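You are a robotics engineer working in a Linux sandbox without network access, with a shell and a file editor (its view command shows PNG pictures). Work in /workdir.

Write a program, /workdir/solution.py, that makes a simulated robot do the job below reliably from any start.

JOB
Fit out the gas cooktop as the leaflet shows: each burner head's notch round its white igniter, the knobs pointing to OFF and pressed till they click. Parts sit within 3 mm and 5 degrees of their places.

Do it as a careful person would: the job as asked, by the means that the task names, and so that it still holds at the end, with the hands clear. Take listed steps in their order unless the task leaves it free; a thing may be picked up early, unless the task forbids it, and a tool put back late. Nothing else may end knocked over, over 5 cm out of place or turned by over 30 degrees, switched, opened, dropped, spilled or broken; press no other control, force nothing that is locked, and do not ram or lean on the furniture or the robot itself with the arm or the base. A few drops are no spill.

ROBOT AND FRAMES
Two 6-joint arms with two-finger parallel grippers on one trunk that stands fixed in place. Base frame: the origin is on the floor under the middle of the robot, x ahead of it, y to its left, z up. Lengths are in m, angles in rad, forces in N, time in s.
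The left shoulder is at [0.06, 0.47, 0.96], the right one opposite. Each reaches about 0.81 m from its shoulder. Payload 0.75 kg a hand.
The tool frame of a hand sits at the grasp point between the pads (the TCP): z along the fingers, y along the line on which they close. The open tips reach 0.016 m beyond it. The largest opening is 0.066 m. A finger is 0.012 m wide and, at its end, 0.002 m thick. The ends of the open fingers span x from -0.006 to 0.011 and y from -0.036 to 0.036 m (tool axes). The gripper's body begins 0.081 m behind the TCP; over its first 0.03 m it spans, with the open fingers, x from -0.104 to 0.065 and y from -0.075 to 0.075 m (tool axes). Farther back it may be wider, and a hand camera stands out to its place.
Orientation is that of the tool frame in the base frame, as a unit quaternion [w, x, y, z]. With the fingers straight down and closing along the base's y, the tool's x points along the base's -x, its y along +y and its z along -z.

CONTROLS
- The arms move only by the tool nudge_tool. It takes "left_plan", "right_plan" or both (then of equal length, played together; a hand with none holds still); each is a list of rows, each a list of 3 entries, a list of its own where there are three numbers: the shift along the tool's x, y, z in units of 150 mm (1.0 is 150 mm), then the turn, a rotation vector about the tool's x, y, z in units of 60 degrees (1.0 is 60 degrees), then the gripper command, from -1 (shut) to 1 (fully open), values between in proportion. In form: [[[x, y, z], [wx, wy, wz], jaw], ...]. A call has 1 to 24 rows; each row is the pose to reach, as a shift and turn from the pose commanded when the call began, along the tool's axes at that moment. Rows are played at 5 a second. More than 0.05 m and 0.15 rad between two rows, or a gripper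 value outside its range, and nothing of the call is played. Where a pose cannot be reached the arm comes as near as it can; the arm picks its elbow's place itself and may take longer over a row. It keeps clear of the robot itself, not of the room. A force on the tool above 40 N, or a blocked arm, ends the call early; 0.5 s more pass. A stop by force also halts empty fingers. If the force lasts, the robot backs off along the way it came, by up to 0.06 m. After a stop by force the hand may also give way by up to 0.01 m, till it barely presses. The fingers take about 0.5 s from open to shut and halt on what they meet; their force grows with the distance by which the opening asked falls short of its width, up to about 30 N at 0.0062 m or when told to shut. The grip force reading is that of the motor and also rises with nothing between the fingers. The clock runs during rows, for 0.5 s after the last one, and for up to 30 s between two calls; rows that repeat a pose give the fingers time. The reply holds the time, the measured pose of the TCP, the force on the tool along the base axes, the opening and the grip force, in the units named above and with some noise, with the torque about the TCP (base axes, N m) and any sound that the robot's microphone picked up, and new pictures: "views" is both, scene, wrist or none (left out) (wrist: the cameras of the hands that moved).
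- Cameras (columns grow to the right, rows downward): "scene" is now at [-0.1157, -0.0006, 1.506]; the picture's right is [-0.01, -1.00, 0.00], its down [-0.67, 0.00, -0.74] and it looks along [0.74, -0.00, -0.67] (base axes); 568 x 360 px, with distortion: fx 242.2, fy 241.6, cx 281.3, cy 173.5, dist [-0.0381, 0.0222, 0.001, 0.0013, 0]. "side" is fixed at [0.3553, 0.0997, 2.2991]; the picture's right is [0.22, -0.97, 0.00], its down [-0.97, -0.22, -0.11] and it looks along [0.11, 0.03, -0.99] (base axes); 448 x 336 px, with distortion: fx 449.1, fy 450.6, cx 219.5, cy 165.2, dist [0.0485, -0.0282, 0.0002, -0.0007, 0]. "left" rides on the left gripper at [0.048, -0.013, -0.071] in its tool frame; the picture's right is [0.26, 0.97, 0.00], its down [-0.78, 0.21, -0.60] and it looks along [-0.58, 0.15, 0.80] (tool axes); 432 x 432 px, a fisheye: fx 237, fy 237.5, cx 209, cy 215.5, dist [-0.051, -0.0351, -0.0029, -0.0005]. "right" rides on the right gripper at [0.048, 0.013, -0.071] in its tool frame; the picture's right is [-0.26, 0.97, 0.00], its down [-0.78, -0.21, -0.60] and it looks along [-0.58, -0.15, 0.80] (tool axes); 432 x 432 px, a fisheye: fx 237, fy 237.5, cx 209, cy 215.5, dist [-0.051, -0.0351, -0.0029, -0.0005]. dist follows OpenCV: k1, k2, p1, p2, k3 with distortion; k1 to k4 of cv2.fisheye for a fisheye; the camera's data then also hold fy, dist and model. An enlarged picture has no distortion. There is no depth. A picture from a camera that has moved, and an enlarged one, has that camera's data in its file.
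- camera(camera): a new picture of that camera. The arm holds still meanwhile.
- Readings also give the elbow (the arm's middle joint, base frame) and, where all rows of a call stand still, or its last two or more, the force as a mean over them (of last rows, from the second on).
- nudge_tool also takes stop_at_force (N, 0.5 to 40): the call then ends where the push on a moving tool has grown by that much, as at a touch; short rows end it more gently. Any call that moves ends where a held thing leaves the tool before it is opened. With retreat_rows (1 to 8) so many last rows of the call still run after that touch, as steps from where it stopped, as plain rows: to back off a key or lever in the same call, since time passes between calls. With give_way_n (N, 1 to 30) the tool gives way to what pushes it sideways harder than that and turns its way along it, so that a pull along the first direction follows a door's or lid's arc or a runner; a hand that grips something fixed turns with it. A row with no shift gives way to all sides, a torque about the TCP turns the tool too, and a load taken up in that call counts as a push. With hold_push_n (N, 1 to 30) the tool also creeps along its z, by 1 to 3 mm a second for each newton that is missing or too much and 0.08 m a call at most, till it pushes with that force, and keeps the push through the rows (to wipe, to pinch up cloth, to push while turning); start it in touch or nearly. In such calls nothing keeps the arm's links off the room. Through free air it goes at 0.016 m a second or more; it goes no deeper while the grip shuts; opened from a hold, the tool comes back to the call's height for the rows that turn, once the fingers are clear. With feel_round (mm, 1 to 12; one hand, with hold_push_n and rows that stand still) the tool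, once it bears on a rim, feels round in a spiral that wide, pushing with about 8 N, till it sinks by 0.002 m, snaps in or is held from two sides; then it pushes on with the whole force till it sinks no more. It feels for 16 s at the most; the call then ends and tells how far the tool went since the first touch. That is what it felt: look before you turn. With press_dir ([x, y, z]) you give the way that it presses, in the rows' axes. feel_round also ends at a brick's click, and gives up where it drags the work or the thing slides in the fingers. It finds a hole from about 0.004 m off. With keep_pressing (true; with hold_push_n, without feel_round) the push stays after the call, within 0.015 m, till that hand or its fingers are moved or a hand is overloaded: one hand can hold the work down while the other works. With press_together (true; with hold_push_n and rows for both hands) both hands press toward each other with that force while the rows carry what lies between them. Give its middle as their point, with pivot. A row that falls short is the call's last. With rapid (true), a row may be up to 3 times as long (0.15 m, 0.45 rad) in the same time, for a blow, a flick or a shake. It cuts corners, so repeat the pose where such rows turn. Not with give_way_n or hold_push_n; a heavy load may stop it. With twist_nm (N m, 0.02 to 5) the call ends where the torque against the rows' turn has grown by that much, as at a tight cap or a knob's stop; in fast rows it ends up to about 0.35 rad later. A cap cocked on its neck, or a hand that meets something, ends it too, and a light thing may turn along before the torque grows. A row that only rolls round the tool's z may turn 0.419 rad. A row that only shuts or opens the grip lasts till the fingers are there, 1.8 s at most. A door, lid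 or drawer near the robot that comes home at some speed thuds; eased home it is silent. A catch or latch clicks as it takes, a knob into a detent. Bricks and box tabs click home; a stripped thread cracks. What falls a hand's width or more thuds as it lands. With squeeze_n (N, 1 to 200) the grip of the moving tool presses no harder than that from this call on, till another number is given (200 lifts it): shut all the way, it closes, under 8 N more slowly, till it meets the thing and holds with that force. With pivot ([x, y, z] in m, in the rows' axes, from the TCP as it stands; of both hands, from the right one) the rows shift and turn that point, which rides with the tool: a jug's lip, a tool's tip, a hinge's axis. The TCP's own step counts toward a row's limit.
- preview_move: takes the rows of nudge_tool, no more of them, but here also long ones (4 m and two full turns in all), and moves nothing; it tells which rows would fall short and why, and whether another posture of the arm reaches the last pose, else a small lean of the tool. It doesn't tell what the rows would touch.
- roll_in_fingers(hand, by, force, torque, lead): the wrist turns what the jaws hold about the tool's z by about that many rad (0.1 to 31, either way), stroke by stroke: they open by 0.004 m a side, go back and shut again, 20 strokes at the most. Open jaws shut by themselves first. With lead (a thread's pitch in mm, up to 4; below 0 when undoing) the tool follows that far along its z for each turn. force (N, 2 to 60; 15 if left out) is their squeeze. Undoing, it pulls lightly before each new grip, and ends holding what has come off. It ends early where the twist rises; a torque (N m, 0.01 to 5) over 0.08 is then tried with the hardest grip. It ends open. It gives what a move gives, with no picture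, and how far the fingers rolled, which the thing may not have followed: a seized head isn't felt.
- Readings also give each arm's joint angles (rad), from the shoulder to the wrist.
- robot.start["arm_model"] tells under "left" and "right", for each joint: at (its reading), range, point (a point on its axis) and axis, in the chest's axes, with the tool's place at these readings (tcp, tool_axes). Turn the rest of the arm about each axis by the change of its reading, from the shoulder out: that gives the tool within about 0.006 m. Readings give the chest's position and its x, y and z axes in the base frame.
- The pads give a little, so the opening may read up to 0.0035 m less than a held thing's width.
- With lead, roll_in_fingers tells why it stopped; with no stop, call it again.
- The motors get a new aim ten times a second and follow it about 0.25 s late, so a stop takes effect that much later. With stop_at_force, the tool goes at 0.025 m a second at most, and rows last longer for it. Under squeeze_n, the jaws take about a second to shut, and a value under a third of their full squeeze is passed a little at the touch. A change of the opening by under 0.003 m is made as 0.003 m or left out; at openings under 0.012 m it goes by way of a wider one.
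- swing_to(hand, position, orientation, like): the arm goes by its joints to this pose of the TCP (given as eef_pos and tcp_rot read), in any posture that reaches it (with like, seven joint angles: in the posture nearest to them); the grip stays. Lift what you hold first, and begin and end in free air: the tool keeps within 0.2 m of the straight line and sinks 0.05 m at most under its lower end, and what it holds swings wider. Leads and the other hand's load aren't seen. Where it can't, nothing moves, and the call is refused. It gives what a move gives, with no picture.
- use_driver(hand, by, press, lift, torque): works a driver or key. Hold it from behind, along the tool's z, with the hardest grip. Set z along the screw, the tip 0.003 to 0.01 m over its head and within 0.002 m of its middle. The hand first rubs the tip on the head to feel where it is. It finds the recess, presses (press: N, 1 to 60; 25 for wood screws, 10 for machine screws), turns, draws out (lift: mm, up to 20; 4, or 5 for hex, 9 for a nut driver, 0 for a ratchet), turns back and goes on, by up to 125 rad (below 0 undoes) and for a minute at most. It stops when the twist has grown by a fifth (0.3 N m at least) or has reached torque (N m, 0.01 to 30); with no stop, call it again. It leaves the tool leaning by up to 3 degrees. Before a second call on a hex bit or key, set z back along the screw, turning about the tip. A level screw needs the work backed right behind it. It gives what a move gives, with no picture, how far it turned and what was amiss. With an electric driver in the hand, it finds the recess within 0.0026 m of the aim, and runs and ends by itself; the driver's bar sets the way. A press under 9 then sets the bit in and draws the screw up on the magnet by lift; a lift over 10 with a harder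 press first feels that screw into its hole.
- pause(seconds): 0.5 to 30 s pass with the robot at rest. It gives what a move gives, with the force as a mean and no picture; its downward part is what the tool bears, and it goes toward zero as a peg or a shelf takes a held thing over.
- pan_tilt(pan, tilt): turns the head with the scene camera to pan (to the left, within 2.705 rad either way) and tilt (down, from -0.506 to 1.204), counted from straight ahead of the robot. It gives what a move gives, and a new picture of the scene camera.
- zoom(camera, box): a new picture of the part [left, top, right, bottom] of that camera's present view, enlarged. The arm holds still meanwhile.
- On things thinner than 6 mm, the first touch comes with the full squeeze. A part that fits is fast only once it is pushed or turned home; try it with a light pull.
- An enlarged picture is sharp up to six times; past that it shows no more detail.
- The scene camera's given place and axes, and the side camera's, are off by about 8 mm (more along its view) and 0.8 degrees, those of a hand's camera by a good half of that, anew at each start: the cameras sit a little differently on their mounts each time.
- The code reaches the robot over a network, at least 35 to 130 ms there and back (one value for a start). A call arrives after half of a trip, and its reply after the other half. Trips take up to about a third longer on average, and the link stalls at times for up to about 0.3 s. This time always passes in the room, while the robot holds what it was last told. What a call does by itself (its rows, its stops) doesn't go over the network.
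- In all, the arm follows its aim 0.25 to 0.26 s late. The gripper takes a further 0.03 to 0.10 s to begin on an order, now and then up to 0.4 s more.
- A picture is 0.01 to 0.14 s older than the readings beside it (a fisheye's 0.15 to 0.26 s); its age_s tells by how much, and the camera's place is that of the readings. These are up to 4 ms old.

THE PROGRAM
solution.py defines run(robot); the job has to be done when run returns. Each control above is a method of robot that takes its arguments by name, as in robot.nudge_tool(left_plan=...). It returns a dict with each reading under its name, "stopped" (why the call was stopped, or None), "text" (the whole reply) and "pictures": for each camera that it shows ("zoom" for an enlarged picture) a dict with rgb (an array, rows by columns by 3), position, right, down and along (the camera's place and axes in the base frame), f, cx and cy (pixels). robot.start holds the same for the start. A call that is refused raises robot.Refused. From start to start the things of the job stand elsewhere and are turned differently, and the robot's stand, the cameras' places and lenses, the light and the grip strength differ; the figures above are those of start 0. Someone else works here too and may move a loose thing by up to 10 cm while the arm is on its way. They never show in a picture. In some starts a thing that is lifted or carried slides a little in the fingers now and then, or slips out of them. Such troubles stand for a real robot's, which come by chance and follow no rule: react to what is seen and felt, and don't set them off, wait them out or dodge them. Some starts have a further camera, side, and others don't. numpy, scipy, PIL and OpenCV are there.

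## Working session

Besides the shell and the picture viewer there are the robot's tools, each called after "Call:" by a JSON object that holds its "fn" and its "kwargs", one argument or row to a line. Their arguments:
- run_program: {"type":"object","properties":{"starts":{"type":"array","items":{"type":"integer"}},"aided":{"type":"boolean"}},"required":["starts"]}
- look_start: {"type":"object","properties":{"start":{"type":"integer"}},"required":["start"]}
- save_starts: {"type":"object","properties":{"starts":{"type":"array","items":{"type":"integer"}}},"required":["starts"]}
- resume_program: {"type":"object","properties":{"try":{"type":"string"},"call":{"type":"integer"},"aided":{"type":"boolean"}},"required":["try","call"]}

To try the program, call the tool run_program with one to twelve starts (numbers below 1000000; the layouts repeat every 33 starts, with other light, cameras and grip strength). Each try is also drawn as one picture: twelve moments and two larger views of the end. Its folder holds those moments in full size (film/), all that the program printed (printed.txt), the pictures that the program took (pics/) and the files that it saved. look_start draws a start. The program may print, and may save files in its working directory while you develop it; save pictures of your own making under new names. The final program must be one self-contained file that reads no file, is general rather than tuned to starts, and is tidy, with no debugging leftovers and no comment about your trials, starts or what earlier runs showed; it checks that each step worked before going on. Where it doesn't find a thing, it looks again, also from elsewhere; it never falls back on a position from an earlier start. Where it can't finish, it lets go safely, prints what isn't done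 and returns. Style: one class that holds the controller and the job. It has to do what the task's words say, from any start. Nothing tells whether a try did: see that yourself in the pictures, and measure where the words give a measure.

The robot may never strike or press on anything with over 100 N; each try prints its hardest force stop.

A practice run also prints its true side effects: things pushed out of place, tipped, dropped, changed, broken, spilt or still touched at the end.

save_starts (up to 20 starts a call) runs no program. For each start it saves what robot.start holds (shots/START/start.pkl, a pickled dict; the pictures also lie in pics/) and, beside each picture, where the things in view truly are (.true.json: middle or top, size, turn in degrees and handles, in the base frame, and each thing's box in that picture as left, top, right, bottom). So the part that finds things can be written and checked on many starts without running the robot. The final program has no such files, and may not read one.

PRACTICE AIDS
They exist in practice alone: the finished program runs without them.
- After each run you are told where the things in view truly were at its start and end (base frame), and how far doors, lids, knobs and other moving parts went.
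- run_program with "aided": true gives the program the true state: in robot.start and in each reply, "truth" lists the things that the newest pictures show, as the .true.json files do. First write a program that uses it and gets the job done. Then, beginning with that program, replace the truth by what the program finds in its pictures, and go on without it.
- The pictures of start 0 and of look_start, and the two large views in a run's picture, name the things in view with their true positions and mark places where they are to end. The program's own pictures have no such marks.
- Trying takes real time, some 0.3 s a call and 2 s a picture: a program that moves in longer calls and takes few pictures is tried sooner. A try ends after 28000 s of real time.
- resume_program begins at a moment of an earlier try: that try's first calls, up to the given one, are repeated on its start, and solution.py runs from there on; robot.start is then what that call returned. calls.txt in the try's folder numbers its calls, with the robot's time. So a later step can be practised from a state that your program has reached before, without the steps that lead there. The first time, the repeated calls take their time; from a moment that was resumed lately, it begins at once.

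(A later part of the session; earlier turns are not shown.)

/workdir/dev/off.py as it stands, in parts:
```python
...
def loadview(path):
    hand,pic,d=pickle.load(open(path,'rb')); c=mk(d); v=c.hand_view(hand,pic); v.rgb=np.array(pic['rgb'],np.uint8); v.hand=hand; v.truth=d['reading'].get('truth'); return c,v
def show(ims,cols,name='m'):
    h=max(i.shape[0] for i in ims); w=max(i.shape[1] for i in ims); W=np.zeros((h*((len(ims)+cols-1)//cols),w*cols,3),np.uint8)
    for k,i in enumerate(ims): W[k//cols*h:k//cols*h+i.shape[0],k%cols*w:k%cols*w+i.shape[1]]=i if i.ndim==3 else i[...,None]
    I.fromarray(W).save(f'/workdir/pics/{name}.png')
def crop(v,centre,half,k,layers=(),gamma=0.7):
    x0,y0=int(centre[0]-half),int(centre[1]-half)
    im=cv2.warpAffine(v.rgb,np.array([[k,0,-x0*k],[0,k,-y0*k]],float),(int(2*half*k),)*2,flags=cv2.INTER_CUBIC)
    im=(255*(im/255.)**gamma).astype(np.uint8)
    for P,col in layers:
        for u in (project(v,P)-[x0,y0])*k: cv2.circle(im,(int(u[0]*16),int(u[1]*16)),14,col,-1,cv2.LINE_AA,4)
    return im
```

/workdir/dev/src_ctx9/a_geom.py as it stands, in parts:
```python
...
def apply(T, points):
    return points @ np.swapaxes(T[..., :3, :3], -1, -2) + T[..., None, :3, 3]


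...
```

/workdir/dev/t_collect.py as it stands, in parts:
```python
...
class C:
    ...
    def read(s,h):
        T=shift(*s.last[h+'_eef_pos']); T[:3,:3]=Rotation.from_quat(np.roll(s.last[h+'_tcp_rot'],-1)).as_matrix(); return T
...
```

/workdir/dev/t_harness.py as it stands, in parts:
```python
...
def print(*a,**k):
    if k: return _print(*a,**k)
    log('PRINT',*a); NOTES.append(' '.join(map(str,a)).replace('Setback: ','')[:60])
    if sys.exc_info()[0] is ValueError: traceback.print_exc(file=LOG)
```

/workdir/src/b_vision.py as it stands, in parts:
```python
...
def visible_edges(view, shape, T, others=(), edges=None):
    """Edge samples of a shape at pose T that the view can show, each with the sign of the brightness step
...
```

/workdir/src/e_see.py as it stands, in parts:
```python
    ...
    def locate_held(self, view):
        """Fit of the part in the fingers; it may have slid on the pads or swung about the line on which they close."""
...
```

```bash
cd /workdir; grep -nE "PLAN|PRINT|STOP|SURVEY|INSPECT|INSERT|FOUND|LIFTED| held |TEXT" runs/041_start49/log.txt | cut -c1-190 | awk '/PLAN . grate/{c=1} c' | head -60; for s in 13 14 15 18 19; do grep END runs/041_start$s/log.txt; done
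```

```text
226:PLAN 7 grate left lean 30 cost 66.0 slide [781.  495.9 741.8] [691.1 492.7 741.8]
235:PLAN 7 grate left lean 40 cost 3.2 seat [692.2 492.5 742.2] [447.9 236.  788. ]
241:326  held [1.0 0.2 -0.4 | -0.3 1.4 0.0] sup 0.83 78 tilt 1.9 op 0.0067
242:326 LIFTED grip vs plan [-0.1 0.2 -0.3 | -0.4 1.4 0.1]
243:329  held [6.0 0.2 -0.1 | 0.2 5.1 -0.0] sup 0.62 61 tilt 5.3 op 0.0067
246:331  held [5.7 -0.1 -1.7 | -0.1 6.5 -0.0] sup 0.76 68 tilt 6.4 op 0.0067
256:340 INSERT grate False [1.8 -2.0 3.3 | -0.4 -0.9 -0.1] TRUE (-1.4 1.5 2.5 tilt 2 yaw 0)
258:344  held [5.3 0.2 -1.1 | 0.2 5.4 -0.1] sup 0.69 50 tilt 4.5 op 0.0067
261:346  held [2.6 0.5 -1.0 | -0.3 1.4 -0.2] sup 0.41 33 tilt 1.4 op 0.0067
262:PRINT Setback: the grate does not show in the fingers
263:348  held [2.6 0.5 -1.1 | -0.3 1.7 -0.1] sup 0.45 35 tilt 1.6 op 0.0067
266:364 SURVEY [-0.4 -2.1 0.0 | 0.0 0.0 -0.2] missing []
270:367 INSPECT large burner cap ok [-1.6 1.1 -0.3 | -0.1 -0.1 -0.0] TRUE (-0.3 -1.2 -0.0 tilt 0 yaw 0)
273:PRINT Setback: the small burner cap does not show in its place
274:376 FOUND small burner cap False [(np.float64(0.99), 513, 508, 742), (np.float64(0.66), 491, 572, 742), (np.float64(0.62), 653, 361, 742), (np.float64(0.57), 462, 472, 742)] TRUE [([0.45
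275:376 SURVEY [0.1 -0.8 0.0 | 0.0 0.0 -0.0] missing ['small burner cap']
277:378 FOUND small burner cap False [(np.float64(0.76), 448, 237, 812), (np.float64(0.75), 425, 266, 807), (np.float64(0.72), 432, 207, 819), (np.float64(0.66), 414, 243, 814)] TRUE [([0.45
278:380 FOUND small burner cap False [(np.float64(0.43), 615, 132, 797), (np.float64(0.35), 583, 195, 788), (np.float64(0.31), 624, 215, 788), (np.float64(0.3), 598, 219, 803)] TRUE [([0.454
279:385 FOUND small burner cap (array([546.1,   8.1, 827.6]), 0) [(np.float64(1.23), 546, 8, 828), (np.float64(0.68), 544, -4, 825), (np.float64(0.68), 568, -11, 825), (np.float64(0.67), 538
283:PRINT Setback: the small burner head does not show in its place
284:396 FOUND small burner head False [(np.float64(0.28), 230, 436, 742), (np.float64(0.24), 246, 421, 742), (np.float64(0.24), 249, 442, 742), (np.float64(0.24), 308, 517, 742)] TRUE [([0.4
285:396 SURVEY [-0.3 -0.7 0.0 | 0.0 0.0 -0.0] missing ['small burner head']
287:398 FOUND small burner head (array([407.7, 227. , 789.2]), 5) [(np.float64(0.96), 408, 227, 789), (np.float64(0.85), 418, 227, 796), (np.float64(0.58), 390, 233, 794), (np.float64(0.49),
291:400 INSPECT drip ring ok [-1.6 -0.2 0.4 | 0.0 0.0 0.0] TRUE (0.9 -0.7 0.0 tilt 0 yaw 0)
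293:PLAN 3 small burner head left lean 0 cost 1.0 seat [407.7 227.  789.2] [448.  236.9 794. ]
298:408  held [-1.3 0.9 -0.6 | 0.2 0.9 1.2] sup 0.85 167 tilt 30.1 op 0.0509
299:408 LIFTED grip vs plan [0.9 0.9 1.0 | 0.3 1.3 0.5]
300:410  held [-1.2 0.0 -1.5 | -0.5 -7.4 1.2] sup 0.77 148 tilt 7.1 op 0.051
307:416  held [4.3 0.4 -3.9 | 0.4 17.1 -2.2] sup 0.83 162 tilt 17.0 op 0.0518
314:422 INSERT small burner head True [1.4 -2.0 2.0 | -0.4 -0.5 -0.2] TRUE (-2.7 5.5 22.0 tilt 23 yaw 0)
318:PRINT Setback: the small burner head does not show in its place
319:434 FOUND small burner head False [(np.float64(0.28), 230, 435, 742), (np.float64(0.26), 310, -265, 742), (np.float64(0.23), 308, 524, 742), (np.float64(0.22), 233, 451, 742)] TRUE [([0.
320:434 SURVEY [-0.6 -1.0 0.0 | 0.0 0.0 -0.0] missing ['small burner head']
322:436 FOUND small burner head (array([508.2, 261.6, 793.8]), 27) [(np.float64(1.02), 508, 262, 794), (np.float64(0.58), 329, 326, 742), (np.float64(0.51), 487, 250, 795), (np.float64(0.49)
326:PRINT Setback: the drip ring does not show in its place
327:445 FOUND drip ring False [(np.float64(0.24), 763, 473, 742), (np.float64(0.22), 696, 417, 742), (np.float64(0.19), 826, -321, 742), (np.float64(0.18), 769, -380, 742)] TRUE [([0.49, 0.2
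328:445 SURVEY [0.2 -0.5 0.0 | 0.0 0.0 0.1] missing ['drip ring']
330:447 FOUND drip ring False [(np.float64(0.6), 488, 263, 814), (np.float64(0.51), 466, 264, 813), (np.float64(0.4), 471, 247, 817), (np.float64(0.4), 483, 301, 813)] TRUE [([0.49, 0.265, 0
331:449 FOUND drip ring False [(np.float64(0.26), 577, 271, 799), (np.float64(0.26), 565, 325, 788), (np.float64(0.26), 585, 199, 788), (np.float64(0.25), 582, 252, 806)] TRUE [([0.49, 0.265
332:454 FOUND drip ring False [(np.float64(0.52), 541, 16, 817), (np.float64(0.4), 530, 0, 822), (np.float64(0.37), 557, 11, 826), (np.float64(0.34), 574, -3, 824)] TRUE [([0.49, 0.265, 0.81
333:458 FOUND drip ring False [(np.float64(0.25), 622, 341, 792), (np.float64(0.25), 603, 471, 742), (np.float64(0.25), 604, 446, 742), (np.float64(0.21), 608, 343, 742)] TRUE [([0.49, 0.265
334:461 FOUND drip ring False [(np.float64(0.32), 660, -293, 790), (np.float64(0.31), 649, -308, 786), (np.float64(0.22), 815, -329, 742), (np.float64(0.16), 654, -333, 742)] TRUE [([0.49, 0
335:464 FOUND drip ring False [(np.float64(0.51), 472, 272, 812), (np.float64(0.35), 462, 283, 812), (np.float64(0.29), 474, 305, 808), (np.float64(0.28), 547, 357, 789)] TRUE [([0.49, 0.265
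336:466 FOUND drip ring False [(np.float64(0.62), 488, 264, 817), (np.float64(0.53), 466, 254, 815), (np.float64(0.52), 462, 268, 808), (np.float64(0.4), 512, 254, 797)] TRUE [([0.49, 0.265,
337:468 FOUND drip ring False [(np.float64(0.65), 531, 22, 828), (np.float64(0.41), 518, 15, 831), (np.float64(0.41), 545, 16, 821), (np.float64(0.35), 485, 23, 818)] TRUE [([0.49, 0.265, 0.
338:472 FOUND drip ring False [(np.float64(0.36), 537, -71, 804), (np.float64(0.36), 362, -219, 742), (np.float64(0.36), 522, -67, 813), (np.float64(0.35), 510, -67, 796)] TRUE [([0.49, 0.26
339:PRINT Setback: the drip ring is not to be seen
340:479 FOUND drip ring False [(np.float64(0.25), 694, 420, 742), (np.float64(0.24), 762, 473, 742), (np.float64(0.15), 722, -313, 742), (np.float64(0.14), 706, -327, 742)] TRUE [([0.49, 0.2
341:479 SURVEY [0.0 0.0 0.0 | 0.0 0.0 0.0] missing ['drip ring']
343:481 FOUND drip ring False [(np.float64(0.57), 488, 263, 812), (np.float64(0.51), 465, 265, 814), (np.float64(0.43), 475, 246, 820), (np.float64(0.38), 511, 265, 796)] TRUE [([0.49, 0.265
344:483 FOUND drip ring False [(np.float64(0.27), 582, 193, 793), (np.float64(0.27), 583, 250, 798), (np.float64(0.25), 572, 265, 806), (np.float64(0.22), 576, 181, 792)] TRUE [([0.49, 0.265
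345:488 FOUND drip ring False [(np.float64(0.5), 544, 18, 815), (np.float64(0.39), 530, -1, 826), (np.float64(0.33), 572, -3, 822), (np.float64(0.32), 557, 11, 826)] TRUE [([0.49, 0.265, 0.8
346:492 FOUND drip ring False [(np.float64(0.21), 604, 473, 742), (np.float64(0.2), 612, 338, 742), (np.float64(0.19), 603, 444, 742), (np.float64(0.17), 618, 317, 742)] TRUE [([0.49, 0.265,
347:495 FOUND drip ring False [(np.float64(0.32), 662, -292, 792), (np.float64(0.32), 656, -312, 792), (np.float64(0.2), 816, -331, 742), (np.float64(0.14), 667, -326, 742)] TRUE [([0.49, 0.
348:498 FOUND drip ring False [(np.float64(0.49), 473, 271, 809), (np.float64(0.38), 461, 282, 816), (np.float64(0.26), 462, 308, 805), (np.float64(0.26), 448, 234, 788)] TRUE [([0.49, 0.265
349:500 FOUND drip ring False [(np.float64(0.63), 488, 264, 818), (np.float64(0.57), 467, 258, 813), (np.float64(0.45), 461, 272, 806), (np.float64(0.43), 467, 291, 810)] TRUE [([0.49, 0.265
350:502 FOUND drip ring False [(np.float64(0.64), 533, 23, 827), (np.float64(0.42), 514, 16, 834), (np.float64(0.35), 485, 23, 818), (np.float64(0.34), 535, 57, 823)] TRUE [([0.49, 0.265, 0.
351:506 FOUND drip ring False [(np.float64(0.37), 521, -66, 814), (np.float64(0.34), 494, -66, 793), (np.float64(0.34), 539, -78, 795), (np.float64(0.33), 517, -78, 794)] TRUE [([0.49, 0.265
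352:PRINT Setback: the drip ring is not to be seen
353:513 FOUND drip ring False [(np.float64(0.24), 762, 472, 742), (np.float64(0.23), 695, 417, 742), (np.float64(0.17), 769, -380, 742), (np.float64(0.15), 722, -313, 742)] TRUE [([0.49, 0.2
END ['(1.9 -0.2 0.0 tilt 0 yaw 0)', '(1.5 0.4 0.0 tilt 0 yaw 0)', '(0.9 -0.3 0.0 tilt 0 yaw 0)', '(1.6 -0.6 0.0 tilt 0 yaw -1)', '(0.1 -1.3 -0.0 tilt 0 yaw 0)', '(1.6 -0.3 -0.0 tilt 0 yaw 0)', '(-0.0 -1.4 -0.5 tilt 0 yaw 0)', '(-0.5 0.2 -0.5 tilt 0 yaw 0)', '(0.6 -0.1 0.0 tilt 0 yaw 0)', '(1.0 -0.6 0.0 tilt 0 yaw 0)', '(0.6 -0.1 0.5 tilt 0 yaw 0)', '(0.0 -0.7 0.5 tilt 0 yaw 0)']
END ['(0.9 -0.3 0.0 tilt 0 yaw 0)', '(0.6 -0.7 0.0 tilt 0 yaw 0)', '(-0.1 -0.4 0.0 tilt 0 yaw 1)', '(-0.4 -0.8 0.0 tilt 0 yaw -4)', '(0.2 -1.1 -0.0 tilt 0 yaw 0)', '(1.2 -0.7 -0.0 tilt 0 yaw 0)', '(-0.2 0.6 -0.5 tilt 0 yaw 0)', '(-0.6 1.2 -0.5 tilt 0 yaw 0)', '(-0.4 -0.2 0.0 tilt 0 yaw 0)', '(0.0 -0.7 0.0 tilt 0 yaw 0)', '(-0.4 -0.2 0.5 tilt 0 yaw 1)', '(-1.1 0.2 0.5 tilt 0 yaw 0)']
END ['(-2.1 -0.7 0.0 tilt 0 yaw 0)', '(2.5 -0.5 0.0 tilt 0 yaw 0)', '(-1.2 0.4 0.0 tilt 0 yaw 0)', '(1.5 0.4 0.0 tilt 0 yaw 1)', '(-0.4 -0.8 -0.0 tilt 0 yaw 0)', '(2.3 0.8 -0.0 tilt 0 yaw 0)', '(0.9 -0.3 -0.5 tilt 0 yaw 0)', '(1.3 1.4 -0.5 tilt 0 yaw 0)', '(0.6 -0.1 0.0 tilt 0 yaw 0)', '(1.0 -0.6 0.0 tilt 0 yaw 0)', '(-0.4 -0.2 0.5 tilt 0 yaw 0)', '(1.0 -0.6 0.5 tilt 0 yaw 1)']
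END ['(0.9 0.1 0.0 tilt 0 yaw 0)', '(-0.9 0.9 0.0 tilt 0 yaw 0)', '(-0.1 -1.0 0.0 tilt 0 yaw -1)', '(-1.9 -0.2 0.0 tilt 0 yaw -1)', '(1.1 -1.2 -0.0 tilt 0 yaw 0)', '(-1.7 1.7 -0.0 tilt 0 yaw 0)', '(-0.1 -1.0 -0.5 tilt 0 yaw -1)', '(-2.9 0.8 -0.5 tilt 0 yaw 0)', '(-0.9 1.5 0.0 tilt 0 yaw 0)', '(-1.7 1.4 0.0 tilt 0 yaw 0)', '(0.1 0.5 0.5 tilt 0 yaw 1)', '(-0.7 0.5 0.5 tilt 0 yaw 0)']
END ['(2.0 -1.2 0.0 tilt 0 yaw 0)', '(0.6 -0.7 0.0 tilt 0 yaw 0)', '(0.9 -0.3 0.0 tilt 0 yaw -1)', '(-0.4 -0.8 0.0 tilt 0 yaw -1)', '(-0.4 -0.5 -0.0 tilt 0 yaw 0)', '(0.3 -1.1 -0.0 tilt 0 yaw 0)', '(2.0 -1.2 -0.5 tilt 0 yaw -1)', '(-1.4 -0.9 -0.5 tilt 0 yaw -1)', '(0.5 0.9 0.0 tilt 0 yaw 0)', '(-0.1 0.3 0.0 tilt 0 yaw 0)', '(0.5 0.9 0.5 tilt 0 yaw 0)', '(-1.1 0.2 0.5 tilt 0 yaw 0)']
```

View /workdir/runs/041_start49/film.png

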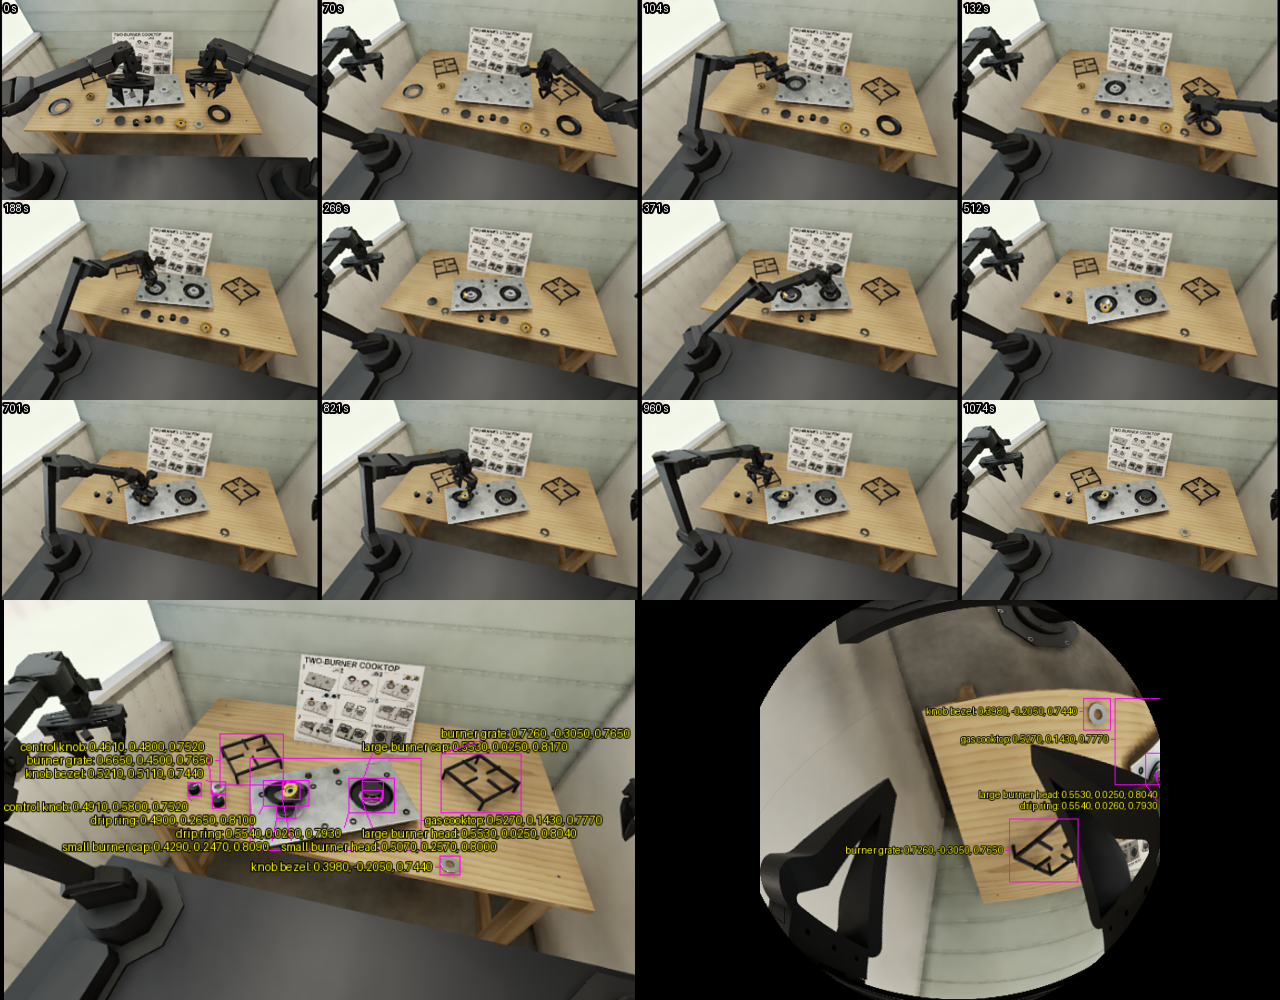

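```bash
cd /workdir; sed -n 226,326p runs/041_start49/log.txt | cut -c1-260 | grep -v FOUND; cat > /tmp/v5.py <<'EOF'
exec(open('/workdir/dev/off.py').read())
ims=[]
for n in sys.argv[2:]:
    c,v=loadview(f'runs/{sys.argv[1]}/view_{n}.pkl'); L=[]
    if c.held:
        f=c.locate_held(v); L=[(apply(f.pose,visible_edges(v,c.held.part.shape,f.pose)[:,:3]),(255,0,255))]
    ims.append(crop(v,(216,216),216,1.1,L))
    print(n,[(t['name'],t['centre'],t['tilt']) for t in v.truth or [] if 'small' in t['name'] or ('grate' in t['name'] and t['centre'][1]>0)])
show(ims,3)
EOF
timeout 100 python3 /tmp/v5.py 041_start49 326 329 331 344 346 348 369 378 398
```

```text
PLAN 7 grate left lean 30 cost 66.0 slide [781.  495.9 741.8] [691.1 492.7 741.8]
306  part grate [2.9 0.1 0.5 | -0.1 -0.1 -0.0] sup 1.00 129
307    miss [-2.9  0.8 -3.5] F [-8.4, 0.0, 2.8]
308    miss [-0.7  0.4 -2.5] F [-10.2, 0.1, 2.3]
309  part grate [-0.1 0.4 -0.1 | -0.0 -0.1 -0.0] sup 1.00 83
310    miss [-0.5  1.1  0.4] F [1.7, 1.1, 3.8]
313  relax [13.2, 0.4, -6.4] -> [3.8, 0.0, -3.3] [-0.2 0.0 -0.2 | 0.0 -0.1 -0.0]
317  part grate [-0.1 0.4 -0.1 | -0.1 -0.1 0.5] sup 1.00 113
=== MARK 317  t 534.6 cpu 49
PLAN 7 grate left lean 40 cost 3.2 seat [692.2 492.5 742.2] [447.9 236.  788. ]
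319  part grate [-0.8 0.2 0.1 | -0.0 0.1 0.1] sup 1.00 145
320    miss [-0.8 -0.4 -0.1] F [1.2, -0.2, 3.7]
321  part grate [0.4 -0.4 -0.2 | -0.1 -0.0 -0.1] sup 0.92 116
322    miss [-1.1  1.7 -1.5] F [-2.2, 1.6, 4.4]
323    miss [-0.9 -0.7 -0.3] F [-4.1, 0.9, 3.8]
326  held [1.0 0.2 -0.4 | -0.3 1.4 0.0] sup 0.83 78 tilt 1.9 op 0.0067
326 LIFTED grip vs plan [-0.1 0.2 -0.3 | -0.4 1.4 0.1]
329  held [6.0 0.2 -0.1 | 0.2 5.1 -0.0] sup 0.62 61 tilt 5.3 op 0.0067
329  hob [-1.0 -1.6 -0.1 | 0.0 0.0 0.1] sup 0.88 60
330    miss [0.4 1.  2.6] F [0.7, 0.4, 0.2]
331  held [5.7 -0.1 -1.7 | -0.1 6.5 -0.0] sup 0.76 68 tilt 6.4 op 0.0067
331  hob [-0.3 -0.1 0.1 | -0.1 0.1 0.1] sup 0.88 65
332    miss [-0.3  0.4  4.9] F [-0.1, 3.0, 2.3]
333    miss [ 0.5 -0.4  5.2] F [-0.3, -0.8, 1.3]
334    miss [1.3 0.2 2.5] F [-0.1, 2.5, 3.4]
335    miss [2.3 0.9 2.4] F [-0.1, 1.1, 4.0]
336    miss [0.9 0.5 2.7] F [0.5, 0.5, 2.7]
337    miss [-1.3 -1.7  1. ] F [-0.3, 0.2, 2.5]
338    miss [0.5 0.2 0.9] F [0.5, 0.0, 2.6]
339  lower [0.3 0.2 8.1 | 0.1 -0.3 -0.1] -> [2.0 -0.7 3.6 | -0.1 -0.9 -0.3] F [-2.1, 5.6, 8.7]
340 INSERT grate False [1.8 -2.0 3.3 | -0.4 -0.9 -0.1] TRUE (-1.4 1.5 2.5 tilt 2 yaw 0)
341  relax [-3.6, 4.6, 9.9] -> [3.1, -3.9, -10.7] [-0.3 0.6 0.1 | 0.1 -0.1 0.1]
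344  held [5.3 0.2 -1.1 | 0.2 5.4 -0.1] sup 0.69 50 tilt 4.5 op 0.0067
344  hob [0.0 -0.0 0.0 | 0.0 0.0 -0.0] sup 0.92 11
345    miss [-0.2  0.5  3.9] F [-0.3, -0.7, -0.7]
346  held [2.6 0.5 -1.0 | -0.3 1.4 -0.2] sup 0.41 33 tilt 1.4 op 0.0067
PRINT Setback: the grate does not show in the fingers
348  held [2.6 0.5 -1.1 | -0.3 1.7 -0.1] sup 0.45 35 tilt 1.6 op 0.0067
352  lower [1.5 -0.5 26.0 | -0.4 -0.4 0.4] -> [0.4 1.5 2.5 | 0.0 -0.6 0.3] F [-7.0, 1.5, 1.6]
354  relax [1.6, -0.4, 0.6] -> [-1.3, 1.4, -7.3] [-1.4 0.1 -0.6 | 0.1 0.4 -0.0]
364 SURVEY [-0.4 -2.1 0.0 | 0.0 0.0 -0.2] missing []
=== MARK 364 over t 599.2 cpu 50
367  hob [0.2 -0.4 0.1 | -0.1 0.1 -0.1] sup 0.95 139
367  part large burner cap [1.6 1.1 -0.3 | -0.1 0.1 -0.0] sup 0.89 80
367 INSPECT large burner cap ok [-1.6 1.1 -0.3 | -0.1 -0.1 -0.0] TRUE (-0.3 -1.2 -0.0 tilt 0 yaw 0)
369  hob [-0.5 -0.3 -0.3 | -0.0 0.1 0.1] sup 0.99 256
369  part small burner cap [-11.4 5.0 0.0 | -0.0 -0.0 0.0] sup 0.40 33
PRINT Setback: the small burner cap does not show in its place
376 SURVEY [0.1 -0.8 0.0 | 0.0 0.0 -0.0] missing ['small burner cap']
=== MARK 376 over t 614.6 cpu 53
=== MARK 385  t 639.1 cpu 56
389  hob [-0.6 -0.5 -0.2 | 0.0 0.1 0.0] sup 0.97 240
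389  part small burner head [2.7 0.8 -0.8 | -0.3 -0.1 144.0] sup 0.00 54
PRINT Setback: the small burner head does not show in its place
396 SURVEY [-0.3 -0.7 0.0 | 0.0 0.0 -0.0] missing ['small burner head']
=== MARK 396 over t 656.6 cpu 57
=== MARK 398  t 662.2 cpu 58
400  hob [-0.1 -0.7 -0.2 | -0.0 0.1 -0.1] sup 0.98 228
400  part drip ring [-1.5 -0.5 0.4 | -0.0 0.0 0.0] sup 0.92 113
400 INSPECT drip ring ok [-1.6 -0.2 0.4 | 0.0 0.0 0.0] TRUE (0.9 -0.7 0.0 tilt 0 yaw 0)
=== MARK 400  t 665.1 cpu 58
PLAN 3 small burner head left lean 0 cost 1.0 seat [407.7 227.  789.2] [448.  236.9 794. ]
402  part small burner head [3.4 -1.1 3.0 | -1.8 -5.1 -0.5] sup 0.49 99
403    miss [-0.7 -0.2  1.2] F [1.0, -0.9, 4.3]
404  part small burner head [3.7 7.2 5.7 | 13.1 -18.4 11.5] sup 0.90 188
405    miss [-0.5 -0.   0.8] F [1.9, -0.4, 3.6]
408  held [-1.3 0.9 -0.6 | 0.2 0.9 1.2] sup 0.85 167 tilt 30.1 op 0.0509
408 LIFTED grip vs plan [0.9 0.9 1.0 | 0.3 1.3 0.5]
410  held [-1.2 0.0 -1.5 | -0.5 -7.4 1.2] sup 0.77 148 tilt 7.1 op 0.051
410  hob [-0.4 -0.0 -0.6 | -0.1 0.2 0.0] sup 0.96 222
411    miss [ 1.6 -2.8  7. ] F [1.2, -0.7, 9.6]
412    miss [ 1.1 -0.2  6.4] F [1.2, -0.5, 13.1]
413    miss [ 1.7 -0.7  4.7] F [4.8, -2.4, 12.0]
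414    miss [ 2.8 -0.7  3.2] F [0.8, 0.5, 12.0]
415    miss [1.1 0.4 1.9] F [1.9, 0.1, 11.8]
416  held [4.3 0.4 -3.9 | 0.4 17.1 -2.2] sup 0.83 162 tilt 17.0 op 0.0518
416  hob [-0.1 0.2 -0.9 | -0.1 0.2 0.1] sup 0.88 196
417    miss [ 4.5 -3.   5.3] F [2.9, -0.3, 7.4]
418    miss [ 0.9 -1.5  4. ] F [3.0, -0.6, 7.9]
419    miss [1.3 0.4 3.6] F [2.8, -0.9, 8.2]
420    miss [0.3 0.2 2.9] F [1.5, -0.5, 9.6]
421  lower [0.4 0.2 16.3 | 0.0 -0.4 0.0] -> [2.0 -1.2 2.0 | -0.2 -0.6 -0.2] F [1.4, -0.9, 16.7]
422 INSERT small burner head True [1.4 -2.0 2.0 | -0.4 -0.5 -0.2] TRUE (-2.7 5.5 22.0 tilt 23 yaw 0)
423  relax [-2.0, 1.0, 19.2] -> [-3.0, 2.7, -1.1] [-0.4 -0.1 0.3 | 0.1 -0.0 0.0]
427  hob [-0.2 -0.2 -0.3 | -0.1 0.2 -0.0] sup 0.81 194
427  part small burner head [-1.2 0.6 -0.0 | 0.0 0.0 -15.6] sup 0.00 24
PRINT Setback: the small burner head does not show in its place
434 SURVEY [-0.6 -1.0 0.0 | 0.0 0.0 -0.0] missing ['small burner head']
=== MARK 434 over t 713.5 cpu 60
=== MARK 436  t 719.1 cpu 61
438  hob [-0.1 -0.5 -0.4 | -0.1 0.1 -0.1] sup 0.83 196
438  part drip ring [8.6 3.3 0.1 | 0.0 0.0 -0.0] sup 0.05 8
PRINT Setback: the drip ring does not show in its place
326 [('burner grate', [0.693, 0.492, 0.784], 2), ('small burner head', [0.416, 0.229, 0.81], 56), ('small burner cap', [0.454, 0.238, 0.81], 17)]
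329 [('burner grate', [0.448, 0.236, 0.872], 6), ('small burner head', [0.416, 0.229, 0.81], 56), ('small burner cap', [0.454, 0.238, 0.81], 17)]
331 [('burner grate', [0.448, 0.236, 0.826], 7), ('small burner head', [0.416, 0.229, 0.81], 56), ('small burner cap', [0.454, 0.238, 0.81], 17)]
344 [('burner grate', [0.45, 0.237, 0.827], 5), ('small burner head', [0.412, 0.231, 0.807], 31), ('small burner cap', [0.454, 0.238, 0.81], 17)]
346 [('burner grate', [0.448, 0.236, 0.827], 4), ('small burner head', [0.412, 0.231, 0.807], 31), ('small burner cap', [0.454, 0.238, 0.81], 17)]
348 [('burner grate', [0.448, 0.236, 0.827], 4), ('small burner head', [0.412, 0.231, 0.807], 31), ('small burner cap', [0.454, 0.238, 0.81], 17)]
369 [('burner grate', [0.665, 0.45, 0.765], 0), ('small burner head', [0.412, 0.231, 0.807], 31), ('small burner cap', [0.454, 0.238, 0.81], 17)]
378 [('burner grate', [0.665, 0.45, 0.765], 0), ('small burner head', [0.412, 0.231, 0.807], 31), ('small burner cap', [0.454, 0.238, 0.81], 17)]
398 [('burner grate', [0.665, 0.45, 0.765], 0), ('small burner head', [0.412, 0.231, 0.807], 31), ('small burner cap', [0.454, 0.238, 0.81], 17)]
```

```bash
cd /workdir; sed -n 1,226p runs/041_start49/log.txt | grep -nE "PLAN|PRINT|STOP|SURVEY|INSPECT|INSERT|TEXT" | cut -c1-160; cat > /tmp/v6.py <<'EOF'
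import pickle,glob,sys
for f in sorted(glob.glob(f'/workdir/runs/{sys.argv[1]}/view_*.pkl')+glob.glob(f'/workdir/runs/{sys.argv[1]}/scene_*.pkl'),key=lambda f:int(f.split('_')[-1][:-4])):
    n=int(f.split('_')[-1][:-4])
    if int(sys.argv[2])<=n<=int(sys.argv[3]):
        d=pickle.load(open(f,'rb'))[-1]
        print(n,[(t['name'][-8:],t['centre'],t['tilt']) for t in d['reading'].get('truth') or [] if sys.argv[4] in t['name']])
EOF
timeout 100 python3 /tmp/v6.py 041_start49 215 326 small
```

```text
1:7 SURVEY False missing []
4:PLAN 1 drip ring left lean 27 cost 1.7 seat [511.6 620.  742.1] [589.  217.4 788. ]
23:52 INSERT drip ring True [1.6 0.3 0.8 | -0.2 -0.2 -0.0] TRUE (-1.1 0.5 2.0 tilt 2 yaw 0)
27:57 INSPECT drip ring ok [0.7 -0.1 0.2 | -0.0 -0.0 0.0] TRUE (-1.0 1.5 0.0 tilt 0 yaw 0)
29:PLAN 0 drip ring right lean 27 cost 2.1 seat [ 467.7 -331.2  742.6] [616.  -16.8 788. ]
47:78 INSERT drip ring True [0.1 -0.4 -0.8 | 0.5 0.3 0.1] TRUE (-1.6 -1.1 0.0 tilt 0 yaw 0)
51:83 INSPECT drip ring ok [0.4 -0.8 0.2 | -0.0 -0.1 0.0] TRUE (-1.6 -1.1 0.0 tilt 0 yaw 0)
53:PLAN 3 small burner head left lean 9 cost 1.9 seat [594.6 454.2 742. ] [587.7 217.9 794. ]
69:102 INSERT small burner head True [-0.2 0.0 0.1 | 0.2 -0.0 -0.0] TRUE (0.9 0.3 1.0 tilt 2 yaw 2)
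73:107 INSPECT small burner head ok [-0.7 0.6 0.2 | -0.0 0.0 1.4] TRUE (0.9 0.3 0.0 tilt 0 yaw 2)
75:PLAN tow [589.6 216.8 788. ] [-56.8  27.2   0. ]
76:PLAN 4 large burner cap left lean 0 cost 12.8 put_down [414.4 230.1 741.6] [460. 460. 742.]
88:PLAN tow [589.6 216.8 788. ] [-56.8  27.2   0. ]
92:136 SURVEY [-25.7 13.0 0.0 | 0.0 0.0 4.7] missing []
95:PLAN tow [693.8 179.2 788. ] [-27.3  12.5   0. ]
99:150 SURVEY [-22.1 6.7 0.0 | 0.0 0.0 4.7] missing []
102:PLAN 2 large burner head right lean 35 cost 6.9 seat [ 396.2 -107.4  742. ] [588.8   0.9 794. ]
120:169 INSERT large burner head True [0.3 -0.9 -0.1 | 0.2 0.2 -0.2] TRUE (0.5 -0.3 0.0 tilt 0 yaw -2)
124:174 INSPECT large burner head ok [-0.7 -0.6 0.1 | 0.0 -0.0 -1.3] TRUE (0.8 0.7 0.0 tilt 0 yaw -2)
126:PLAN 5 small burner cap left lean 9 cost 1.8 seat [422.8  10.8 741.7] [522.8 229.1 812. ]
141:192 INSERT small burner cap True [-0.5 -0.1 -1.9 | -0.0 0.2 0.0] TRUE (-0.2 0.2 -2.0 tilt 1 yaw 0)
145:197 INSPECT small burner cap ok [-2.5 -0.6 -0.3 | 0.0 -0.1 0.0] TRUE (0.0 1.2 -6.0 tilt 10 yaw 0)
147:PLAN 4 large burner cap left lean 35 cost 6.2 seat [460. 460. 742.] [588.9   0.4 812. ]
165:217 INSERT large burner cap True [-0.6 1.7 1.0 | 0.6 -0.1 -0.1] TRUE (0.8 -1.2 2.0 tilt 4 yaw 0)
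169:222 INSPECT large burner cap ok [-0.6 -1.4 0.4 | -0.0 0.0 0.0] TRUE (0.8 -1.2 -0.0 tilt 0 yaw 0)
171:PLAN tow [666.2 192.5 788. ] [-38.2  17.5   0. ]
172:PLAN 10 knob left lean 18 cost 12.9 put_down [423.3  74.5 741.8] [460. 480. 742.]
184:PLAN tow [666.2 192.5 788. ] [-38.2  17.5   0. ]
185:PLAN 11 knob left lean 0 cost 7.6 put_down [398.9 137.  741.9] [490. 580. 742.]
197:PLAN tow [666.2 192.5 788. ] [-38.2  17.5   0. ]
202:273 SURVEY [-29.0 6.7 0.0 | 0.0 0.0 6.4] missing []
205:PLAN tow [664.5 124.7 788. ] [-36.5  20.8   0. ]
206:PLAN 9 bezel left lean 0 cost 6.4 put_down [409.5 354.2 742. ] [520. 510. 742.]
218:PLAN tow [664.5 124.7 788. ] [-36.5  20.8   0. ]
223:303 SURVEY [-30.7 14.0 0.0 | 0.0 0.0 3.8] missing []
226:PLAN 7 grate left lean 30 cost 66.0 slide [781.  495.9 741.8] [691.1 492.7 741.8]
222 [('ner head', [0.494, 0.252, 0.814], 90), ('rner cap', [0.525, 0.228, 0.811], 10)]
225 [('ner head', [0.494, 0.252, 0.814], 90), ('rner cap', [0.525, 0.228, 0.811], 10)]
227 [('ner head', [0.494, 0.252, 0.814], 90), ('rner cap', [0.525, 0.228, 0.811], 10)]
232 [('ner head', [0.494, 0.252, 0.814], 90), ('rner cap', [0.525, 0.228, 0.811], 10)]
243 [('ner head', [0.489, 0.229, 0.813], 67), ('rner cap', [0.528, 0.229, 0.81], 16)]
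245 [('ner head', [0.489, 0.229, 0.813], 67), ('rner cap', [0.528, 0.229, 0.81], 16)]
250 [('ner head', [0.489, 0.229, 0.813], 67), ('rner cap', [0.528, 0.229, 0.81], 16)]
261 [('ner head', [0.489, 0.229, 0.813], 67), ('rner cap', [0.528, 0.229, 0.81], 16)]
273 [('ner head', [0.452, 0.221, 0.811], 59), ('rner cap', [0.49, 0.229, 0.81], 16)]
275 [('ner head', [0.452, 0.221, 0.811], 59), ('rner cap', [0.49, 0.229, 0.81], 16)]
278 [('ner head', [0.452, 0.221, 0.811], 59), ('rner cap', [0.49, 0.229, 0.81], 16)]
282 [('ner head', [0.452, 0.221, 0.811], 59), ('rner cap', [0.49, 0.229, 0.81], 16)]
291 [('ner head', [0.452, 0.221, 0.811], 59), ('rner cap', [0.49, 0.229, 0.81], 16)]
303 [('ner head', [0.416, 0.229, 0.81], 56), ('rner cap', [0.454, 0.238, 0.81], 17)]
306 [('ner head', [0.416, 0.229, 0.81], 56), ('rner cap', [0.454, 0.238, 0.81], 17)]
309 [('ner head', [0.416, 0.229, 0.81], 56), ('rner cap', [0.454, 0.238, 0.81], 17)]
317 [('ner head', [0.416, 0.229, 0.81], 56), ('rner cap', [0.454, 0.238, 0.81], 17)]
319 [('ner head', [0.416, 0.229, 0.81], 56), ('rner cap', [0.454, 0.238, 0.81], 17)]
321 [('ner head', [0.416, 0.229, 0.81], 56), ('rner cap', [0.454, 0.238, 0.81], 17)]
326 [('ner head', [0.416, 0.229, 0.81], 56), ('rner cap', [0.454, 0.238, 0.81], 17)]
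```

```bash
cd /workdir; for f in runs/04[01]_start*/log.txt runs/037_start*/log.txt; do awk -v f=$f '/^PLAN/{if(g)print s; g=($3=="grate" && $0~/seat|pass_over/); s=substr(f,6,11)" "$4" "$6" "$9":"} g&&/ held \[/{sub(/.*\| /,""); split($0,a," "); s=s" "a[2]"("a[5]")"} g&&/INSERT/{s=s" "$4} g&&/PRINT/{s=s" SETBACK"} END{if(g)print s}' $f; done; for s in 13 18; do grep -B45 -A2 "does not go on" runs/041_start$s/log.txt | grep -v miss | cut -c1-150; done
```

```text
040_start10 left 35 seat: -0.4(0.89) 0.0(0.76) -0.0(0.74) True
040_start10 right 45 pass_over: 0.3(0.73) 0.8(0.66)
040_start10 left 45 seat: -0.2(0.62) 0.3(0.64) SETBACK 0.1(0.63)
040_start10 left 45 seat: -0.0(0.64) 1.1(0.63) 2.1(0.72) True
040_start2/ left 40 seat: SETBACK SETBACK SETBACK SETBACK SETBACK SETBACK SETBACK
040_start6/ left 40 seat: 0.2(0.72) SETBACK
040_start6/ left 40 seat: 2.9(0.62) 0.3(0.65) -0.1(0.62) True
040_start6/ right 45 pass_over: -0.2(0.76) 0.6(0.62)
040_start6/ left 35 seat: 0.4(0.87) -0.0(0.78) -0.0(0.75) True
040_start8/ left 40 seat: 0.1(0.80) SETBACK
040_start8/ left 40 seat: 4.9(0.83) 2.3(0.74) 0.6(0.76) True
040_start8/ right 45 pass_over: -0.0(0.77) 2.1(0.61)
040_start8/ left 45 seat: -0.3(0.64) 0.6(0.68) SETBACK 0.2(0.69) SETBACK
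040_start8/ left 40 seat: 0.1(0.59) 0.5(0.77) 0.3(0.66) True
040_start9/ left 30 seat: -0.3(0.82) SETBACK SETBACK SETBACK SETBACK SETBACK SETBACK
041_start13 left 40 seat: -0.1(0.65) 0.6(0.66) 0.4(0.61) True
041_start13 right 45 pass_over: -0.1(0.71) 1.2(0.65)
041_start13 left 45 seat: 0.0(0.55) 0.5(0.65) 0.1(0.71) True
041_start14 left 30 seat: 0.1(0.81) 0.1(0.80) 0.2(0.75) True
041_start14 right 45 pass_over: 0.5(0.68) -0.1(0.64)
041_start14 left 45 seat: -0.2(0.66) 0.5(0.68) 0.8(0.69) True
041_start15 left 30 seat: -0.4(0.87) 0.1(0.81) 0.0(0.78) True
041_start15 right 45 pass_over: -0.2(0.81) 5.6(0.67)
041_start15 left 45 seat: 0.3(0.67) 0.2(0.75) 0.1(0.64) True
041_start18 left 35 seat: 0.2(0.73) 0.1(0.71) 0.7(0.62) True
041_start18 right 45 pass_over: -0.0(0.85) 1.3(0.61)
041_start18 left 45 seat: 0.4(0.66) 1.0(0.72) -0.1(0.71) True
041_start19 left 30 seat: -0.4(0.93) -0.0(0.86) -0.0(0.86) True
041_start19 right 45 pass_over: -0.0(0.89) 0.2(0.70)
041_start19 left 45 seat: -0.2(0.64) 0.6(0.78) -0.1(0.70) True
041_start49 left 40 seat: 1.4(0.83) 5.1(0.62) 6.5(0.76) False 5.4(0.69) 1.4(0.41) SETBACK 1.7(0.45) SETBACK SETBACK
037_start12 left 9 seat: -0.1(0.85) -0.2(0.84) 0.1(0.89) True
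037_start12 right 45 pass_over: -0.3(0.65) 0.1(0.53)
037_start12 left 35 seat: -0.1(0.85) 0.2(0.76) -0.0(0.75) True
037_start17 right 45 pass_over: -0.2(0.87) 0.7(0.12) SETBACK 0.9(0.11) SETBACK SETBACK SETBACK SETBACK SETBACK SETBACK SETBACK SETBACK SETBACK SETBACK SETBACK SETBACK SETBACK SETBACK
037_start3/ left 35 seat: 0.1(0.86) 0.9(0.76) 0.0(0.75) True
037_start3/ right 45 pass_over: 0.1(0.71) -0.1(0.54)
037_start3/ left 35 seat: 0.2(0.78) 0.8(0.79) 0.1(0.82) True
037_start4/ left 24 seat: SETBACK
037_start4/ left 17 seat: -0.2(0.89) -0.0(0.77) -0.0(0.78) True
037_start4/ right 45 pass_over: -0.2(0.89) 0.1(0.58)
037_start4/ left 35 seat: -0.1(0.78) 0.2(0.75) -0.0(0.75) True
037_start7/ left 9 seat: 0.3(0.96) -0.0(0.87) 0.0(0.89) True
037_start7/ right 45 pass_over: -0.3(0.72) 0.2(0.68)
037_start7/ left 35 seat: -0.1(0.79) 0.2(0.74) 0.0(0.79) True
417  held [0.2 0.1 -0.4 | 0.2 0.7 -0.1] sup 0.92 54 tilt 1.1 op 0.035
417 LIFTED grip vs plan [0.0 0.1 -1.2 | 0.3 0.8 -0.3]
419  held [-0.1 -0.0 0.3 | 0.2 0.4 -0.2] sup 0.77 45 tilt 0.5 op 0.035
419  hob [0.0 -1.2 1.0 | 0.2 0.5 0.4] sup 0.89 64
421  held [0.1 -0.1 -0.2 | 0.2 -0.0 0.1] sup 0.82 48 tilt 0.4 op 0.035
421  hob [0.1 -0.0 0.5 | 0.2 0.4 -0.1] sup 0.86 63
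425  lower [0.2 -0.8 18.5 | -0.2 -0.1 -0.3] -> [1.6 -1.6 12.8 | -0.3 -0.3 -0.3] F [-0.8, 1.4, 12.8]
425 INSERT knob False [1.8 -1.5 12.8 | -0.3 -0.3 -0.3] TRUE (2.0 -4.0 12.5 tilt 0 yaw 1)
426  relax [-0.8, 1.4, 12.8] -> [1.1, -0.7, -1.0] [0.0 -0.1 0.1 | -0.0 -0.1 0.0]
429  held [0.4 0.2 -0.3 | -0.3 1.4 0.6] sup 0.76 45 tilt 1.2 op 0.035
429  hob [-0.2 0.1 0.8 | 0.2 0.4 -0.0] sup 0.90 62
431  held [0.1 -0.1 0.1 | 0.0 0.3 -0.3] sup 0.86 51 tilt 0.2 op 0.035
431  hob [-0.1 -0.1 0.7 | 0.2 0.4 0.1] sup 0.88 63
433  lower [-1.6 0.6 18.0 | -0.2 -0.3 0.2] -> [-0.7 0.2 13.0 | -0.2 -0.3 0.4] F [-9.8, 6.2, 11.5]
433 INSERT knob False [-0.7 0.1 13.0 | -0.2 -0.3 0.4] TRUE (-1.2 -2.3 12.5 tilt 1 yaw 1)
434  relax [-9.8, 6.2, 11.5] -> [-4.1, 1.6, -0.6] [-1.1 0.6 -0.1 | 0.2 0.3 -0.0]
437  held [-0.0 0.1 0.0 | 0.0 0.8 0.3] sup 0.81 48 tilt 0.7 op 0.035
437  hob [-0.2 0.2 1.0 | 0.2 0.5 -0.1] sup 0.89 63
439  held [-0.0 -0.1 0.2 | 0.1 0.4 -0.2] sup 0.85 50 tilt 0.3 op 0.035
439  hob [0.0 0.0 0.9 | 0.1 0.4 0.1] sup 0.86 63
444  lower [0.9 0.3 16.4 | -0.2 -0.2 0.1] -> [0.6 0.6 12.6 | -0.1 -0.2 0.2] F [-2.3, 2.3, 10.6]
444 INSERT knob False [0.6 0.6 12.6 | -0.1 -0.2 0.2] TRUE (0.7 -1.1 12.5 tilt 2 yaw 1)
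445  relax [-2.3, 2.3, 10.6] -> [0.7, -0.7, -1.3] [-0.6 0.4 -0.2 | 0.2 0.2 -0.0]
448  held [0.1 -0.1 -0.0 | 0.0 0.2 -0.1] sup 0.81 48 tilt 0.2 op 0.035
448  hob [-0.2 -0.0 0.9 | 0.2 0.4 -0.0] sup 0.85 61
450  held [0.0 0.0 0.0 | -0.0 0.1 -0.0] sup 0.87 52 tilt 0.0 op 0.035
450  hob [0.7 0.0 0.7 | 0.2 0.4 0.1] sup 0.90 63
455  lower [-0.0 -0.1 16.9 | -0.2 -0.1 0.1] -> [0.9 -0.5 12.9 | -0.2 -0.4 0.1] F [0.0, 1.1, 10.2]
455 INSERT knob False [1.0 -0.4 12.9 | -0.2 -0.4 0.1] TRUE (0.9 -3.1 13.5 tilt 2 yaw 1)
PRINT Setback: the knob does not go on its stem
457  held [0.1 -0.1 -0.2 | 0.1 -0.4 0.2] sup 0.82 49 tilt 0.8 op 0.035
PLAN 10 knob left lean 0 cost 1.0 seat [500. 510. 740.] [461.8 226.4 794. ]
390  part knob [0.0 -1.5 -0.0 | 0.0 -0.0 -1.3] sup 0.93 69
392  part knob [-0.2 0.1 0.0 | 0.0 -0.0 0.1] sup 0.93 69
396  held [-0.1 0.1 -0.1 | -0.0 1.0 0.1] sup 0.87 52 tilt 1.1 op 0.0342
396 LIFTED grip vs plan [0.2 0.1 1.3 | -0.1 1.1 0.2]
398  held [0.1 0.0 0.1 | -0.0 0.4 -0.1] sup 0.83 50 tilt 0.6 op 0.0342
398  hob [0.7 -1.8 1.3 | -0.0 0.3 0.4] sup 0.85 40
400  held [-0.0 -0.0 0.0 | 0.0 0.0 -0.1] sup 0.80 47 tilt 0.4 op 0.0342
400  hob [0.2 -0.2 1.1 | 0.0 0.3 0.0] sup 0.87 47
403  lower [0.4 -0.5 17.6 | -0.2 -0.2 0.0] -> [0.5 -0.2 12.6 | -0.2 -0.2 0.0] F [0.7, -0.4, 11.8]
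403 INSERT knob False [0.6 -0.1 12.6 | -0.1 -0.2 0.0] TRUE (0.4 -1.2 13.5 tilt 1 yaw 0)
404  relax [0.7, -0.4, 11.8] -> [-2.9, 0.8, -0.9] [-1.0 0.2 0.0 | 0.2 0.1 0.0]
407  held [0.0 -0.1 0.2 | 0.2 0.8 -0.0] sup 0.92 55 tilt 0.8 op 0.0342
407  hob [-0.5 0.9 0.3 | 0.2 0.0 -0.4] sup 0.79 49
409  held [0.2 0.0 -0.2 | -0.0 0.3 0.2] sup 0.81 48 tilt 0.3 op 0.0342
409  hob [0.4 -1.0 1.4 | -0.0 0.3 0.4] sup 0.85 44
411  lower [-1.1 0.5 18.7 | -0.3 -0.3 -0.0] -> [-0.8 0.0 12.5 | -0.4 -0.4 -0.0] F [2.8, 0.1, 12.8]
411 INSERT knob False [-0.8 -0.2 12.5 | -0.3 -0.5 -0.0] TRUE (-1.5 -1.7 12.5 tilt 2 yaw 0)
412  relax [2.8, 0.1, 12.8] -> [3.9, -1.4, -1.0] [-0.5 0.2 0.1 | 0.1 0.2 0.0]
415  held [-0.1 -0.0 0.4 | 0.1 0.5 -0.2] sup 0.93 55 tilt 0.7 op 0.0342
415  hob [-0.6 1.1 -0.2 | 0.2 0.1 -0.4] sup 0.80 52
417  held [0.1 0.0 -0.3 | 0.1 0.0 0.2] sup 0.88 52 tilt 0.2 op 0.0342
417  hob [0.6 -1.0 1.1 | -0.1 0.3 0.4] sup 0.86 49
420  lower [0.7 -1.3 18.2 | -0.2 0.2 0.0] -> [1.5 -1.3 12.3 | -0.2 -0.0 0.0] F [0.0, 1.0, 10.7]
420 INSERT knob False [1.8 -0.9 12.3 | -0.2 -0.1 0.0] TRUE (0.6 -2.2 12.5 tilt 0 yaw 0)
421  relax [0.0, 1.0, 10.7] -> [-2.6, 1.1, -1.9] [-1.2 0.6 0.2 | 0.1 0.2 0.1]
424  held [0.4 -0.0 -0.1 | -0.1 0.5 -0.0] sup 0.87 52 tilt 0.7 op 0.0342
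424  hob [-0.3 1.4 0.1 | 0.2 0.1 -0.3] sup 0.75 52
426  held [0.0 -0.0 -0.0 | 0.2 0.8 -0.0] sup 0.90 54 tilt 0.7 op 0.0342
426  hob [0.6 -1.1 1.2 | 0.0 0.3 0.4] sup 0.81 46
429  lower [0.3 -0.5 18.2 | -0.1 0.0 0.0] -> [1.2 -0.1 11.9 | -0.1 -0.3 -0.1] F [1.0, 1.1, 9.6]
429 INSERT knob False [1.2 0.1 11.9 | -0.0 -0.3 -0.1] TRUE (0.4 -1.2 12.5 tilt 1 yaw 0)
PRINT Setback: the knob does not go on its stem
431  held [0.7 -0.0 -0.5 | 0.0 0.6 0.2] sup 0.78 46 tilt 0.3 op 0.0342
```

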